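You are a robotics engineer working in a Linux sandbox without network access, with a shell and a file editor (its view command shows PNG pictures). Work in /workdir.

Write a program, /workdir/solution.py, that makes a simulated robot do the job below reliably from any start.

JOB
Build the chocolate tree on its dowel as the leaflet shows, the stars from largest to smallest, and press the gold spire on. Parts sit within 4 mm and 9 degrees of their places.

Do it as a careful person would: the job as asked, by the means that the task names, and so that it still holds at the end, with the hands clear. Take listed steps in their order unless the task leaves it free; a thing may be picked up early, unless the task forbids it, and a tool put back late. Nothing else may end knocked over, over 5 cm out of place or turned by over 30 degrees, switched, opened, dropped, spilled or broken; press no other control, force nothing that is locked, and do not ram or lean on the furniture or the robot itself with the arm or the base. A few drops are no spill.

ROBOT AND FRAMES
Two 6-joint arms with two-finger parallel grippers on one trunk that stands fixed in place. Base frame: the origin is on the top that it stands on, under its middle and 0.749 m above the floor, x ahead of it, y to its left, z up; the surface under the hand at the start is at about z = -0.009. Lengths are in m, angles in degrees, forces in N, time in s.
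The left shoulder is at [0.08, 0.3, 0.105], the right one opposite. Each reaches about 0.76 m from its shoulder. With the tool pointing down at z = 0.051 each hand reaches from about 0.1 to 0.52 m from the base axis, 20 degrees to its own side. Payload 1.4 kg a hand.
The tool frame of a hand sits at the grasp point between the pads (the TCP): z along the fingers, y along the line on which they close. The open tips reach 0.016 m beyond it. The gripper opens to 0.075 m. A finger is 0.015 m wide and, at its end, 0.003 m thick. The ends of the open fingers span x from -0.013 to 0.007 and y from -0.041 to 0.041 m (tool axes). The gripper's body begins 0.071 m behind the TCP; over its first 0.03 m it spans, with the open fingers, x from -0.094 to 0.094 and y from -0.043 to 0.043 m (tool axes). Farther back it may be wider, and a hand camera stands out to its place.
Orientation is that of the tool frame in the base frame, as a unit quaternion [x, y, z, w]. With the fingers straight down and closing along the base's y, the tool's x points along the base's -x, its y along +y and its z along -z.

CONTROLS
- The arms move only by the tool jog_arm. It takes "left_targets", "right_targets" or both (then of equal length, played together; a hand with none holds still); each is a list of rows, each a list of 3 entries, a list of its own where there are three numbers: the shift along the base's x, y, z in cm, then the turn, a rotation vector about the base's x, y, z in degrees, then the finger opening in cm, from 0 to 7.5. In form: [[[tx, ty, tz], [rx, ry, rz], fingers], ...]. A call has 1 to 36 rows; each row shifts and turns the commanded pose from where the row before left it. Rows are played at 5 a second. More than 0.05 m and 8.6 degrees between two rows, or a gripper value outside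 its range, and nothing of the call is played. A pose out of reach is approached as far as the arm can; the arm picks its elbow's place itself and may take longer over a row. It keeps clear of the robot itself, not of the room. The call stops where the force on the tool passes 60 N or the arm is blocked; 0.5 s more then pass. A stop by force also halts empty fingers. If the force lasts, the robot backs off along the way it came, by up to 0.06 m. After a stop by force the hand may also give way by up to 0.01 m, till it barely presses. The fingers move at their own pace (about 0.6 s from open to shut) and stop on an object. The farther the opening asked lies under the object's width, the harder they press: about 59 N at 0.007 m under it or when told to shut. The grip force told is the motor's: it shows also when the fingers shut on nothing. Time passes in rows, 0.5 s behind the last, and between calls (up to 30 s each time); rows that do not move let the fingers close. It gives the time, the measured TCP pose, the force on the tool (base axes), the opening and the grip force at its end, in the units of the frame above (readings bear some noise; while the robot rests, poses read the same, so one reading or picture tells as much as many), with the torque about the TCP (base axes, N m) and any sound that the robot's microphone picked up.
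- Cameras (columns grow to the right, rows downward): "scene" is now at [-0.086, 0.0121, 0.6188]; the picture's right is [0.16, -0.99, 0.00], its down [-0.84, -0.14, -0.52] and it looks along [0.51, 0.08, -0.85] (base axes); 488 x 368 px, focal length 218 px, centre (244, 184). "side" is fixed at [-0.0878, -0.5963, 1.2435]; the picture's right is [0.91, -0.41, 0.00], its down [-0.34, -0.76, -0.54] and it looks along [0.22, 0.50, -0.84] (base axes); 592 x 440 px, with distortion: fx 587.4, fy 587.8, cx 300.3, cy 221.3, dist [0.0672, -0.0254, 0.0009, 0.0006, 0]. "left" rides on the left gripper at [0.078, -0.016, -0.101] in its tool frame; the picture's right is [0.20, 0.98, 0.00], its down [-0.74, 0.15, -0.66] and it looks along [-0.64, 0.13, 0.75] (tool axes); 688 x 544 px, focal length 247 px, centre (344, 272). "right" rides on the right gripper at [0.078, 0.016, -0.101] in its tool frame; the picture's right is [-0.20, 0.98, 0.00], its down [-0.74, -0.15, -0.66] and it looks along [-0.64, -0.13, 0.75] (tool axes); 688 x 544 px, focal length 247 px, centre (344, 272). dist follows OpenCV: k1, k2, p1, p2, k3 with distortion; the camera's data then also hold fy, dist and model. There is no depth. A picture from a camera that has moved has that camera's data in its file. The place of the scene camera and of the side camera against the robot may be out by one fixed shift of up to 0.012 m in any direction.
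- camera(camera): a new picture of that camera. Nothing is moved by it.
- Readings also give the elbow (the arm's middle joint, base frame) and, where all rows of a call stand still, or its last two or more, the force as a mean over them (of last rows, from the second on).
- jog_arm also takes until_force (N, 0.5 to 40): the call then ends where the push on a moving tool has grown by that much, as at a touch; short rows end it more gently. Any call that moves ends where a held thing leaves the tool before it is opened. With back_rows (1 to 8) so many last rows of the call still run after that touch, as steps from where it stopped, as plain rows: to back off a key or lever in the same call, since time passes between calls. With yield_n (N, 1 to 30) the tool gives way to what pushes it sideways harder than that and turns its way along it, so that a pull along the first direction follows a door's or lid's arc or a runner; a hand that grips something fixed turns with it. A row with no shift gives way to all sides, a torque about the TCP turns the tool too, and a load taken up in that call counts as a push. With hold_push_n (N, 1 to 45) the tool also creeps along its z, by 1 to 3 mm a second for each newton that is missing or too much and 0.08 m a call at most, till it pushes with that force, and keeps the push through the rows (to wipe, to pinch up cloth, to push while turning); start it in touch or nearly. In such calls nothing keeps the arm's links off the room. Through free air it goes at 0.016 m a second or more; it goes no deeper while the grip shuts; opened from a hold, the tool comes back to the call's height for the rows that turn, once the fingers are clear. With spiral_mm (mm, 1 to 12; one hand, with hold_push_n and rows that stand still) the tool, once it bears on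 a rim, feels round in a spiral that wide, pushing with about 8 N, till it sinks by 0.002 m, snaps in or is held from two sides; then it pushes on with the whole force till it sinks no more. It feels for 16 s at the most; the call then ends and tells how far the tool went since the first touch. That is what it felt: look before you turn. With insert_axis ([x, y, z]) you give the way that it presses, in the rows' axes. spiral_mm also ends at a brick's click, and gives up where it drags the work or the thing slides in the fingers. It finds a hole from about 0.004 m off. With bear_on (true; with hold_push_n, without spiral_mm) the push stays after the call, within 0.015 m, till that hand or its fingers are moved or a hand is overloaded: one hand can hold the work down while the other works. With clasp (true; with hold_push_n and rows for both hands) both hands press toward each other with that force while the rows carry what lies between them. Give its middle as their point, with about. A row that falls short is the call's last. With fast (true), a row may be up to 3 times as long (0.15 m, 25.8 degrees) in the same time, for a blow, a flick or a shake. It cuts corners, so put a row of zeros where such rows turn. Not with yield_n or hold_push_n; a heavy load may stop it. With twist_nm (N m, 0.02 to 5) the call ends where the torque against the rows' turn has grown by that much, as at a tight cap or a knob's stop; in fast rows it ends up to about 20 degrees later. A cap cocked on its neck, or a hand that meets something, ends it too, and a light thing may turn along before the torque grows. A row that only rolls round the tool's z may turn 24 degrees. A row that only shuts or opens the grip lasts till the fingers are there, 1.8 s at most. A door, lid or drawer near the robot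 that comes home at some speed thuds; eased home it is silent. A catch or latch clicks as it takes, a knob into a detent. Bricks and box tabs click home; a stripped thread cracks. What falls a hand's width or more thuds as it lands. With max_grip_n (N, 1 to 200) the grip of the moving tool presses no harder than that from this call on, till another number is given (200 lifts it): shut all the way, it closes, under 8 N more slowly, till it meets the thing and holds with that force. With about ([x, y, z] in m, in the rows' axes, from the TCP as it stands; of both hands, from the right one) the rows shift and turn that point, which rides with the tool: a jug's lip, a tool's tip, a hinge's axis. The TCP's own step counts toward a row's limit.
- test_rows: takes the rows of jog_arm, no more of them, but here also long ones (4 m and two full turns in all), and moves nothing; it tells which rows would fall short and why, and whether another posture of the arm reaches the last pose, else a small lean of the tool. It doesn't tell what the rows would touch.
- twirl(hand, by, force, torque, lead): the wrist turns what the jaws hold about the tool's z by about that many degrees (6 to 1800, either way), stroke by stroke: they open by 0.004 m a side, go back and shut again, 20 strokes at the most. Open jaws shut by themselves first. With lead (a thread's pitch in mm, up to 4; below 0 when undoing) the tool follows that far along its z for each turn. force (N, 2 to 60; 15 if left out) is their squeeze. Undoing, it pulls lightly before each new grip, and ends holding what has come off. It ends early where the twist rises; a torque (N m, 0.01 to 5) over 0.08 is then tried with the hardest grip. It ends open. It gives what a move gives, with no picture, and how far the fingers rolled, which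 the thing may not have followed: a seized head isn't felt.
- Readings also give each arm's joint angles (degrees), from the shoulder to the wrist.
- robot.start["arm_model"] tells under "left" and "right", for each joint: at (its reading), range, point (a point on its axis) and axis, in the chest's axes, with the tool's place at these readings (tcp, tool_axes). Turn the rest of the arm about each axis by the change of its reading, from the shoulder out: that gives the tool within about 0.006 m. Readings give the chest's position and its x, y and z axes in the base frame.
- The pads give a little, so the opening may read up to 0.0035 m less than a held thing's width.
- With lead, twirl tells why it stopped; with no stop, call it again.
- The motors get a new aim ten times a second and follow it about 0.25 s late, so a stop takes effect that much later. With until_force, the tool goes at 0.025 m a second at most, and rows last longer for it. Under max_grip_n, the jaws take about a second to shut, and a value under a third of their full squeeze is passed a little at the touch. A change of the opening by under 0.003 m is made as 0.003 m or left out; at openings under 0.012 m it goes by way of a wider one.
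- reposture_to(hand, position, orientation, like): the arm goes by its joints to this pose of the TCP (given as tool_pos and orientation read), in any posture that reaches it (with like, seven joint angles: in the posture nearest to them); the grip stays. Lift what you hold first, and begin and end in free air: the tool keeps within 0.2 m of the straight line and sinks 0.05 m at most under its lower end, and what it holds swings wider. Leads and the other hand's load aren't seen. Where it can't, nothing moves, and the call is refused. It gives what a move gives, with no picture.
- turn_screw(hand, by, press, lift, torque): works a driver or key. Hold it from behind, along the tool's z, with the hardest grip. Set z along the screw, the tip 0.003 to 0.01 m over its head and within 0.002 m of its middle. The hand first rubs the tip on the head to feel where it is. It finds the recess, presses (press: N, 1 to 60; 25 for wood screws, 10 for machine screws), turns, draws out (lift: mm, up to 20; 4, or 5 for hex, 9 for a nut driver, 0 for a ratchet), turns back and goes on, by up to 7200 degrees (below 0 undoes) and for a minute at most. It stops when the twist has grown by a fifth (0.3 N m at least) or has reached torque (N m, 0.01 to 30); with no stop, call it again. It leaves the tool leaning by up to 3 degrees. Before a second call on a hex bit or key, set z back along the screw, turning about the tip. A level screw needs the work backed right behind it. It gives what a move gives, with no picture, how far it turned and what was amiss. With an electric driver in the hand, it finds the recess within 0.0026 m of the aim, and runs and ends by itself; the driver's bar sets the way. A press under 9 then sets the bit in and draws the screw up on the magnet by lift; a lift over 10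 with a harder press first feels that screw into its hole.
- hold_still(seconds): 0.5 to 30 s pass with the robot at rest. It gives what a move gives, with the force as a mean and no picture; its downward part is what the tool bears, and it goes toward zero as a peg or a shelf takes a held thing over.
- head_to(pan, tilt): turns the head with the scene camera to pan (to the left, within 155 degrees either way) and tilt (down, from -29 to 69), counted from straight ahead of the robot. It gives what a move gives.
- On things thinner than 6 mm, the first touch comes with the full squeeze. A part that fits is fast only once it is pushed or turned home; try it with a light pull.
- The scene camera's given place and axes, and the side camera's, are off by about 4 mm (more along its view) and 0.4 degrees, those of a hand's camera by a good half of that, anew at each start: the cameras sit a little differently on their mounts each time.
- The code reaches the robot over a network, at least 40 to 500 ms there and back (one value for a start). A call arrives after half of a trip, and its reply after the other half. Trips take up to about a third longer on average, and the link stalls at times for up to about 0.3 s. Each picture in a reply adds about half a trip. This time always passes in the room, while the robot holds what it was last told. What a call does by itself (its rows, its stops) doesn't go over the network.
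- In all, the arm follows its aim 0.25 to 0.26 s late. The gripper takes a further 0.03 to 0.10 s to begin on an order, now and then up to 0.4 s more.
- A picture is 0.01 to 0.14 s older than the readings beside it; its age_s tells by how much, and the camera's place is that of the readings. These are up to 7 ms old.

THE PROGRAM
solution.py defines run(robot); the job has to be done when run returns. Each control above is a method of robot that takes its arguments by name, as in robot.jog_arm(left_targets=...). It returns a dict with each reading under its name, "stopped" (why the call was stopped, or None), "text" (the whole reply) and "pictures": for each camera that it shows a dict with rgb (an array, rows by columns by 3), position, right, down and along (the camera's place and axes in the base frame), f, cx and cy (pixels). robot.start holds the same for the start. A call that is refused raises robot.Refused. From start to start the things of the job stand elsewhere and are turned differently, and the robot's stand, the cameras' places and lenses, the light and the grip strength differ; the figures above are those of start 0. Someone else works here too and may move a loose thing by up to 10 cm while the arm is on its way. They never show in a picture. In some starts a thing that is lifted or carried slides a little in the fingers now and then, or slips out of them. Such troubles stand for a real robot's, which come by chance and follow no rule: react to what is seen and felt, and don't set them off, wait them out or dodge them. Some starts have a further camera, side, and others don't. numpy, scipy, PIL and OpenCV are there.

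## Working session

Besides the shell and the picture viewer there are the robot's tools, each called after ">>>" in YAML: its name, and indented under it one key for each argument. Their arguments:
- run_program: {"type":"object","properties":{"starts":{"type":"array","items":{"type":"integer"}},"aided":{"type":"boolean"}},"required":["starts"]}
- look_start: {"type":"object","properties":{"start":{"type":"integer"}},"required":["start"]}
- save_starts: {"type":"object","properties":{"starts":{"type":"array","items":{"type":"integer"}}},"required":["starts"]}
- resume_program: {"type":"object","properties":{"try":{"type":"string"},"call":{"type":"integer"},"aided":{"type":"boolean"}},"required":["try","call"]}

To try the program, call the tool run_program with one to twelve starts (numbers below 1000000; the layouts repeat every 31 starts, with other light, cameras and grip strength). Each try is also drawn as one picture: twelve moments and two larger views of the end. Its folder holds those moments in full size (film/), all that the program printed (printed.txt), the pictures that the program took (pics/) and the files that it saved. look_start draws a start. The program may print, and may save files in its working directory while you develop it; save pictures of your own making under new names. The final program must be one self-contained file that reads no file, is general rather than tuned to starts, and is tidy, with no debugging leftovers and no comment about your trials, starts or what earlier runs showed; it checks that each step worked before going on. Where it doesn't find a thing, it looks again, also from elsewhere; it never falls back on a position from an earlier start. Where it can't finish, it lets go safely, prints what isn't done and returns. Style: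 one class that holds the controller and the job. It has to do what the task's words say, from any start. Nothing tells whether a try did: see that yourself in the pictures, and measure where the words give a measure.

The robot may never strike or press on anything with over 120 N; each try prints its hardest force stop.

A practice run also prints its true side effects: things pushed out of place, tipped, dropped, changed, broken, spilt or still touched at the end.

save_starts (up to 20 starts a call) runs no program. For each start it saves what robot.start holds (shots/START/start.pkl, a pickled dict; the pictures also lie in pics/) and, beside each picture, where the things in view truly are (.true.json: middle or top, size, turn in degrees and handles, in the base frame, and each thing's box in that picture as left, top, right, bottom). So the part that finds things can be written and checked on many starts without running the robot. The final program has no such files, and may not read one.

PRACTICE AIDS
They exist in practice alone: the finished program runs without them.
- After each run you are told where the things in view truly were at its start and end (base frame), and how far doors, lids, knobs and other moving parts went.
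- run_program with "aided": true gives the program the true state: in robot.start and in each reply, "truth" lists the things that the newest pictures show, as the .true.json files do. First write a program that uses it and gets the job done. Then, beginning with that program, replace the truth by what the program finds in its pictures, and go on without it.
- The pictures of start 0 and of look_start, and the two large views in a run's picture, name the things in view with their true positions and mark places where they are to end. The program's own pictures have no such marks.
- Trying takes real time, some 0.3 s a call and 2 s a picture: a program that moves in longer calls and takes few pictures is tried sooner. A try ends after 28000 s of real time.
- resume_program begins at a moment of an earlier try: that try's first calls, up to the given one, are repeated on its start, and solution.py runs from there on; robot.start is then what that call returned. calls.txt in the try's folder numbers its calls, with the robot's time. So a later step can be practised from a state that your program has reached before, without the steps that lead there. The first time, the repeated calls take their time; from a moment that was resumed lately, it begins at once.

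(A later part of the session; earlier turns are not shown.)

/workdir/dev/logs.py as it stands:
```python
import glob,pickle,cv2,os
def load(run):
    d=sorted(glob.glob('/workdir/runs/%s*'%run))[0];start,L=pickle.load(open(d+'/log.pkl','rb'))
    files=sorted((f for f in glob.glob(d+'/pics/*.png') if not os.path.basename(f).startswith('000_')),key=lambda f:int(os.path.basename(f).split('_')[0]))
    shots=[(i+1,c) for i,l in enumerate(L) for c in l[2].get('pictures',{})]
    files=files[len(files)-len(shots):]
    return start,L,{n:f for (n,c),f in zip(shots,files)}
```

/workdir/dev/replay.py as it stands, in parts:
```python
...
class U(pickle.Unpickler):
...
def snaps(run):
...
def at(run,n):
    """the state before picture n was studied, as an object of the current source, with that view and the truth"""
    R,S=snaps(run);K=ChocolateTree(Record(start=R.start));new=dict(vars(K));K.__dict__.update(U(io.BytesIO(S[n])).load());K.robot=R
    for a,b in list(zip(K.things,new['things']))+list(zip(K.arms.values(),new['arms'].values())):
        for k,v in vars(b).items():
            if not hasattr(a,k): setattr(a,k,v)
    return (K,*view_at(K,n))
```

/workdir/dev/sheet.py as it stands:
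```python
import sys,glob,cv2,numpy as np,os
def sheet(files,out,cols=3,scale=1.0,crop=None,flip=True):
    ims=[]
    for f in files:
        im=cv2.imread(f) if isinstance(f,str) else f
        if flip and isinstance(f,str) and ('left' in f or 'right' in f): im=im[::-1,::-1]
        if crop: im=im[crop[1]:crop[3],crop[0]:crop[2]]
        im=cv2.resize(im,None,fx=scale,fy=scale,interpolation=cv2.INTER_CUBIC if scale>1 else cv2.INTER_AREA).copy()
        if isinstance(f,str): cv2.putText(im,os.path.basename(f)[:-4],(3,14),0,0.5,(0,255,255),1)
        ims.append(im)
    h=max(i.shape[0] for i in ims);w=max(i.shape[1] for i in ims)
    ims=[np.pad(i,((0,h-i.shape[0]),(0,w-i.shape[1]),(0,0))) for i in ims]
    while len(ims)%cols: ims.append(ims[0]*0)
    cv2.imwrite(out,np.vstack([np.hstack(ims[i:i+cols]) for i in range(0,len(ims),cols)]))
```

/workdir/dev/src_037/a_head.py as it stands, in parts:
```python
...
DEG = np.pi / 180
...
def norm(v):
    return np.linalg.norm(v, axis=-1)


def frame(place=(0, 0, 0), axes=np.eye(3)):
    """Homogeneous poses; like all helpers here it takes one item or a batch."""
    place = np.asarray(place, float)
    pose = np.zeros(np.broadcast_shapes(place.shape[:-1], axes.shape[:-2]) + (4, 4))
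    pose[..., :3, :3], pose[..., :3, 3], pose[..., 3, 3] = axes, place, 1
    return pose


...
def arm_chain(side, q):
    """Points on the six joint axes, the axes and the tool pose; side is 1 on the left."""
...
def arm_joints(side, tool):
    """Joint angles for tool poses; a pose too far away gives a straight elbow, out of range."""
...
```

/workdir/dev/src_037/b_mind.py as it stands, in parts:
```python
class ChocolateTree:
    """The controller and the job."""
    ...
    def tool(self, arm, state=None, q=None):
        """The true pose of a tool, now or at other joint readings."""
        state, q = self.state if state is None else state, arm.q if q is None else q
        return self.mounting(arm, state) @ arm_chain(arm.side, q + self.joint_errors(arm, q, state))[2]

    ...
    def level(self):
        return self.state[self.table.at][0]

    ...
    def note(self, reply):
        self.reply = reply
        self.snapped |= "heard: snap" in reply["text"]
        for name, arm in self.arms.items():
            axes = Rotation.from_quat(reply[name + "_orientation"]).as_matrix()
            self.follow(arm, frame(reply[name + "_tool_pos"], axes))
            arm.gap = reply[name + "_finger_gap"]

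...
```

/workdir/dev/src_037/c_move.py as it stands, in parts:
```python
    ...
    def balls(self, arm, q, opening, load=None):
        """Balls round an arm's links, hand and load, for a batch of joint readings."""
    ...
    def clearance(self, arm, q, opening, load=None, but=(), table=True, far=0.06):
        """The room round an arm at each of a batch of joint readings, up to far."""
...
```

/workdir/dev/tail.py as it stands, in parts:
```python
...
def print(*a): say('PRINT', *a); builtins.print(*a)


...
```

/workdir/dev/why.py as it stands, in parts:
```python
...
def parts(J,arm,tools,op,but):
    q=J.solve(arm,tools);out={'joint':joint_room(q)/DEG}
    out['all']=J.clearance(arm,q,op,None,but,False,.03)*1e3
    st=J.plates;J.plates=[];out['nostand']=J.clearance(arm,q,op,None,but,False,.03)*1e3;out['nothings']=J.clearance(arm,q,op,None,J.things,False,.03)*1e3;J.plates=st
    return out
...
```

```bash
cd /workdir && cat dev/replay.py && python - <<'E'
import sys
sys.path.insert(0,'dev')
from common import *
from logs import load
from replay import at
for run,n,m,h in (('037_start147',70,73,'left'),('037_start134',1320,1319,'left')):
    s,L,P=load(run)
    K,v,T=at(run,n)
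    K.note(L[m-1][2]);a=K.arms[h]
    print(run,L[m-1][2]['left_contact_force'],L[m-1][2]['right_contact_force'],L[m-1][2]['left_moment'],list(L[m-1][1]),a.q/DEG,K.tool(a)[:3,3],K.level())
    c,r=K.balls(a,a.q[None],a.opening)
    c=c[0]
    k=np.argsort(c[:,2]-r)[:6];print('lowest',np.c_[c[k],r[k]]*1e3)
    print('clear',K.clearance(a,a.q[None],a.opening,None,[K.parts[0]],False))
    d=np.min([(c@p.planes[:,:3].T+p.planes[:,3]).max(1)-r for p in K.plates],0)[6:];k=np.argsort(d)[:3];print('plate',np.c_[c[6:][k],d[k]]*1e3)
    d=np.min([(c@p.planes[:,:3].T+p.planes[:,3]).max(1)-r for p in K.stand],0)[6:];k=np.argsort(d)[:3];print('stand',np.c_[c[6:][k],d[k]]*1e3)
s,L,P=load('037_start147');s2,L2,P2=load('037_start134')
cv2.imwrite('v/t147.png',np.vstack([np.hstack([cv2.imread(P[67]),cv2.imread(P[70])]),np.hstack([cv2.imread(P[95]),cv2.imread(P2[1320])])]))
E
```

```text
"""Replays a run with its own source up to a call; gives the live object."""
import sys;sys.path.insert(0,'/workdir/dev')
from common import *
from logs import load
class Stop(BaseException): pass
class Replay:
    class Refused(Exception): pass
    def __init__(s,run,upto): s.start,s.L,s.F=load(run);s.i=0;s.upto=upto
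    def reply(s,n):
        r=dict(s.L[n-1][2]);r['pictures']={c:{**p,'rgb':cv2.imread(s.F[n])[:,:,::-1].copy()} for c,p in r.get('pictures',{}).items()};return r
    def __getattr__(s,name):
        def call(**k):
            if s.i+1>=s.upto or s.i>=len(s.L): raise Stop
            s.i+=1;assert s.L[s.i-1][0]==name,(s.i,name,s.L[s.i-1][0])
            if 'refused' in s.L[s.i-1][2]: raise s.Refused(s.L[s.i-1][2]['refused'])
            return s.reply(s.i)
        return call
def replay(run,upto,hook=None):
    """state just before call number upto, as an object of the CURRENT source"""
    d=sorted(glob.glob('/workdir/runs/%s*'%run))[0];f=f'/tmp/rp_{os.path.basename(d)}_{upto}.pkl';R=Replay(run,upto)
    if not os.path.exists(f) or hook:
        m=types.ModuleType('old');exec(compile(open(d+'/solution.py').read(),d+'/solution.py','exec'),m.__dict__);m.print=lambda *a:0
        J=m.Dev(m.Spy(R))
        if hook: hook(J,m)
        try: J.run()
        except Stop: pass
        pickle.dump({k:v for k,v in vars(J).items() if k!='robot' and not callable(v)},open(f,'wb'))
    K=ChocolateTree(Record(start=R.start));K.__dict__.update(pickle.load(open(f,'rb')));K.robot=R
    for t in K.things: t.shape=SHAPES[t.name]
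    return K
def view_at(K,n):
    r=K.robot.reply(n);c=list(r['pictures'])[0];return K.view_of(r['pictures'][c],K.arms.get(c)),r.get('truth')
import io,functools
class U(pickle.Unpickler):
    def persistent_load(s,n): return SHAPES[n]
@functools.lru_cache(2)
def snaps(run):
    d=sorted(glob.glob('/workdir/runs/%s*'%run))[0];R=Replay(run,10**9)
    if not os.path.exists(d+'/snap.pkl'):
        m=types.ModuleType('old');exec(compile(open(d+'/solution.py').read(),d+'/solution.py','exec'),m.__dict__);m.print=lambda *a:0
        J=m.Dev(m.Spy(R));S={};vo=J.view_of
        class P(pickle.Pickler):
            def persistent_id(s,o): return next((n for n,v in m.SHAPES.items() if v is o),None) if type(o) is Record else None
        def view_of(p,a):
            b=io.BytesIO();P(b).dump({k:v for k,v in vars(J).items() if k not in('robot','reply') and not callable(v)});S[R.i]=b.getvalue();return vo(p,a)
        J.view_of=view_of
        try: J.run()
        except (Stop,Exception): pass
        pickle.dump(S,open(d+'/snap.pkl','wb'))
    return R,pickle.load(open(d+'/snap.pkl','rb'))
def at(run,n):
    """the state before picture n was studied, as an object of the current source, with that view and the truth"""
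    R,S=snaps(run);K=ChocolateTree(Record(start=R.start));new=dict(vars(K));K.__dict__.update(U(io.BytesIO(S[n])).load());K.robot=R
    for a,b in list(zip(K.things,new['things']))+list(zip(K.arms.values(),new['arms'].values())):
        for k,v in vars(b).items():
            if not hasattr(a,k): setattr(a,k,v)
    return (K,*view_at(K,n))
037_start147 [-10.1, -4.5, 32.4] [1.0, 2.2, -1.0] [2.36, 0.08, 0.53] ['left_targets'] [131.311 -16.897 148.973  55.141 146.322 102.59 ] [0.077 0.127 0.029] -0.0005955786363151127
lowest [[-60.317 183.99   20.534  13.   ]
 [-51.152 198.3    21.01   13.   ]
 [-41.448 213.452  21.514  13.   ]
 [-50.259 177.504  21.864  13.   ]
 [-32.283 227.762  21.99   13.   ]
 [-41.094 191.814  22.34   13.   ]]
clear [0.015]
plate [[-24.489 190.659  58.795  20.795]
 [ 75.764 163.664  47.196  24.336]
 [-22.225 221.276  23.32   27.225]]
stand [[ 51.143 100.793  89.939  30.793]
 [ 57.512 100.889  71.57   33.889]
 [ 62.898 100.335  55.96   35.835]]
037_start134 [1.8, -25.2, 13.1] [0.5, 1.4, 1.6] [3.34, -0.15, -1.16] ['left_targets'] [-38.73  -29.188 110.247  80.884 111.582  54.485] [0.182 0.421 0.191] -0.007453199384444474
lowest [[ 74.349 296.812 103.51   52.   ]
 [ 89.796 309.512 103.819  48.   ]
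 [ 72.928 296.051 142.163  42.   ]
 [ 56.059 282.591 180.508  42.   ]
 [162.876 421.309 177.864   2.5  ]
 [201.14  424.513 178.17    2.5  ]]
clear [0.06]
plate [[162.876 421.309 177.864 159.364]
 [201.14  424.513 178.17  159.67 ]
 [162.324 427.605 180.875 162.375]]
stand [[-11.415 228.749 333.884 151.749]
 [  5.454 242.209 295.54  169.209]
 [ 18.364 253.4   350.405 178.4  ]]
```

View /workdir/v/t147.png

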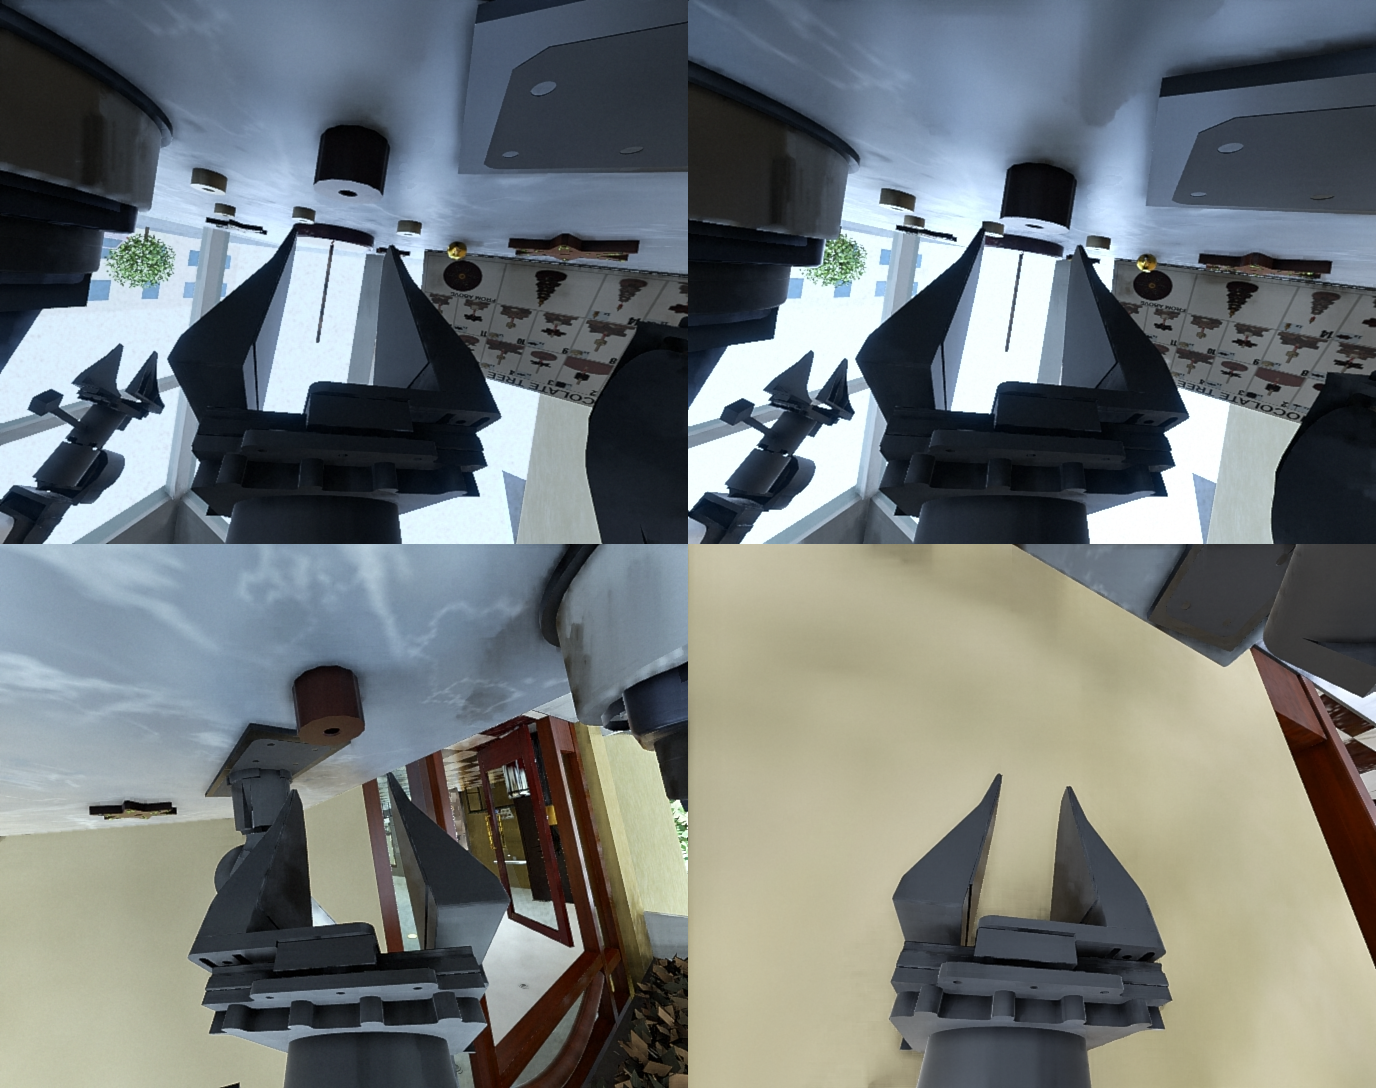

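```bash
cd /workdir && python - <<'E'
import sys
sys.path.insert(0,'dev')
from common import *
from logs import load
from replay import at
for run,n,m,h in (('037_start147',70,73,'left'),('037_start134',1320,1319,'left')):
    s,L,P=load(run)
    K,v,T=at(run,n)
    r=L[m-1][2];K.note(r);a=K.arms[h]
    pts,sp,tool=arm_chain(a.side,a.q);F=np.array(r[h+'_contact_force']);M=np.array(r[h+'_moment'])
    print(run,'tau',((np.cross(tool[:3,3]-pts,F)+M)*sp).sum(1))
    print(pts, K.tool(a))
    c,rr=K.balls(a,a.q[None],a.opening);c=c[0]
    k=np.argsort(-c[:,1]-rr)[:4];print('max y',np.c_[c[k],rr[k]]*1e3)
    # line of action
    p0=K.tool(a)[:3,3]+np.cross(F,M)/(F@F);u=F/norm(F);print('line',p0,u,'twist',M@u)
    d=norm(np.cross(c-p0,u))-rr;k=np.argsort(d)[:4];print(np.c_[k,c[k]*1e3,rr[k]*1e3,d[k]*1e3])
E
```

```text
037_start147 tau [ 1.311 -3.165 -8.189  0.208 -1.565 -0.757]
[[ 0.06   0.3    0.105]
 [ 0.047  0.285  0.105]
 [ 0.097  0.343  0.358]
 [-0.049  0.176  0.238]
 [-0.043  0.183  0.164]
 [-0.043  0.183  0.164]] [[-0.474  0.539  0.696  0.077]
 [ 0.331  0.842 -0.427  0.127]
 [-0.816  0.028 -0.577  0.029]
 [ 0.     0.     0.     1.   ]]
max y [[114.331 340.327 355.37   52.   ]
 [106.302 330.572 313.223  48.   ]
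 [ 98.274 320.817 271.076  42.   ]
 [ 90.609 312.248 334.97   50.   ]]
line [0.073 0.197 0.037] [-0.295 -0.131  0.946] twist -0.20517148012591907
[[ 12.     -4.281 199.931 253.369  42.     -7.278]
 [ 21.     55.148 175.782 115.563  19.     -6.995]
 [ 13.    -28.004 171.852 232.969  45.     -6.873]
 [ 24.     39.027 187.03   87.821  19.     -1.79 ]]
037_start134 tau [ 4.39  -5.524 -3.9    0.546  0.988 -0.946]
[[ 0.06   0.3    0.105]
 [ 0.076  0.313  0.105]
 [-0.025  0.232  0.335]
 [ 0.157  0.378  0.433]
 [ 0.175  0.392  0.362]
 [ 0.175  0.392  0.362]] [[ 0.079 -0.996 -0.029  0.182]
 [-0.899 -0.083  0.429  0.421]
 [-0.43  -0.008 -0.903  0.191]
 [ 0.     0.     0.     1.   ]]
max y [[210.281 456.845 302.91   19.   ]
 [178.393 454.175 302.655  19.   ]
 [146.506 451.505 302.4    19.   ]
 [207.905 452.422 269.868  14.   ]]
line [0.221 0.478 0.295] [ 0.063 -0.885  0.46 ] twist -0.18989009949385707
[[ 16.    210.281 456.845 302.91   19.     -7.043]
 [ 26.    182.765 398.277 341.298  36.      7.771]
 [ 15.    183.308 389.097 361.751  40.      7.787]
 [ 25.    181.903 411.151 314.215  34.     11.002]]
```

```bash
cd /workdir && cat > dev/tall.py <<'E'
import sys
sys.path.insert(0,'/workdir/dev')
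from common import *
from replay import snaps,U
import io
for d in sorted(sum([glob.glob('/workdir/runs/%s*'%a) for a in sys.argv[1:]],[])):
    run=os.path.basename(d)
    if not os.path.exists(d+'/snap.pkl'): continue
    R,S=snaps(run);K=ChocolateTree(Record(start=R.start));new=dict(vars(K));K.__dict__.update(U(io.BytesIO(S[max(S)])).load())
    out=[];ymax=[0,0];xmin=1
    for i,(n,k,r) in enumerate(R.L):
        if n!='jog_arm' or 'refused' in r: continue
        h='left' if 'left_targets' in k else 'right';a=K.arms[h]
        q=arm_joints(a.side,frame(r[h+'_tool_pos'],Rotation.from_quat(r[h+'_orientation']).as_matrix()))
        c,rr=K.balls(a,q[None],r[h+'_finger_gap']);c=c[0][16:];rr=rr[16:]
        for sy in (1,-1):
            e=np.maximum(abs(c[:,0]-.06)-.042,abs(c[:,1]-.3*sy)-.103)-rr
            m=e<-.004
            if m.any():
                low=(c[m,2]-rr[m]).min()
                if low<.075: out.append((round(low*1e3),i+1,'own' if sy==a.side else 'oth',round(norm(r[h+'_contact_force'])),(c[m][(c[m,2]-rr[m]).argmin()]*1e3).round().astype(int).tolist()))
    if out: print(run,sorted(out)[:2])
E
python dev/tall.py 031 032 033 036 037
python - <<'E'
import cv2,numpy as np
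ims=[cv2.putText(cv2.resize(cv2.imread(f'/workdir/shots/{i}/pics/000_scene.png'),(244,184),interpolation=cv2.INTER_AREA),str(i),(4,16),0,.6,(0,0,255),2) for i in range(31)]+[np.zeros((184,244,3),'u1')]*5
cv2.imwrite('/workdir/v/all31.png',np.vstack([np.hstack(ims[i:i+6]) for i in range(0,36,6)]))
E
```

```text
031_start10 [(35, 691, 'own', 3, [104, -396, 44]), (35, 692, 'own', 2, [104, -396, 44])]
031_start20 [(42, 465, 'own', 1, [104, -190, 55]), (42, 466, 'own', 1, [104, -190, 55])]
031_start21 [(51, 667, 'own', 2, [107, -191, 63]), (51, 668, 'own', 2, [107, -191, 63])]
031_start23 [(69, 75, 'own', 5, [83, 198, 83]), (72, 70, 'own', 3, [85, 196, 86])]
031_start25 [(22, 108, 'own', 5, [76, -401, 29]), (22, 109, 'own', 3, [78, -402, 29])]
032_start28 [(56, 63, 'own', 2, [109, 207, 70]), (70, 58, 'own', 2, [110, 206, 84])]
032_start33 [(54, 414, 'own', 3, [110, 203, 67]), (56, 404, 'own', 2, [108, 203, 69])]
032_start35 [(4, 668, 'own', 3, [98, -398, 7]), (5, 667, 'own', 2, [99, -399, 8])]
033_start29 [(54, 680, 'oth', 9, [100, -205, 56]), (54, 682, 'oth', 5, [100, -206, 56])]
033_start39 [(48, 447, 'own', 2, [111, -399, 61]), (64, 441, 'own', 1, [110, -400, 77])]
033_start44 [(53, 556, 'own', 3, [111, -412, 66]), (53, 557, 'own', 3, [111, -412, 66])]
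033_start45 [(40, 231, 'own', 4, [90, 195, 53]), (40, 232, 'own', 1, [90, 195, 53])]
033_start60 [(57, 759, 'oth', 2, [98, -199, 60]), (57, 761, 'oth', 2, [98, -199, 60])]
033_start9 [(54, 253, 'own', 2, [103, 390, 67]), (54, 254, 'own', 1, [103, 390, 67])]
036_start122 [(2, 192, 'oth', 2, [98, -214, 5]), (4, 191, 'oth', 2, [98, -215, 6])]
036_start60 [(23, 250, 'oth', 1, [94, -197, 27]), (23, 251, 'oth', 1, [94, -197, 27])]
036_start91 [(22, 232, 'oth', 2, [98, -197, 26]), (22, 233, 'oth', 2, [98, -197, 26])]
037_start145 [(65, 830, 'own', 2, [110, -188, 79]), (65, 831, 'own', 3, [111, -189, 79])]
037_start147 [(70, 72, 'own', 34, [40, 187, 89]), (70, 73, 'own', 34, [40, 187, 89])]
037_start41 [(3, 787, 'own', 3, [100, -394, 6]), (9, 788, 'own', 3, [100, -394, 12])]
```

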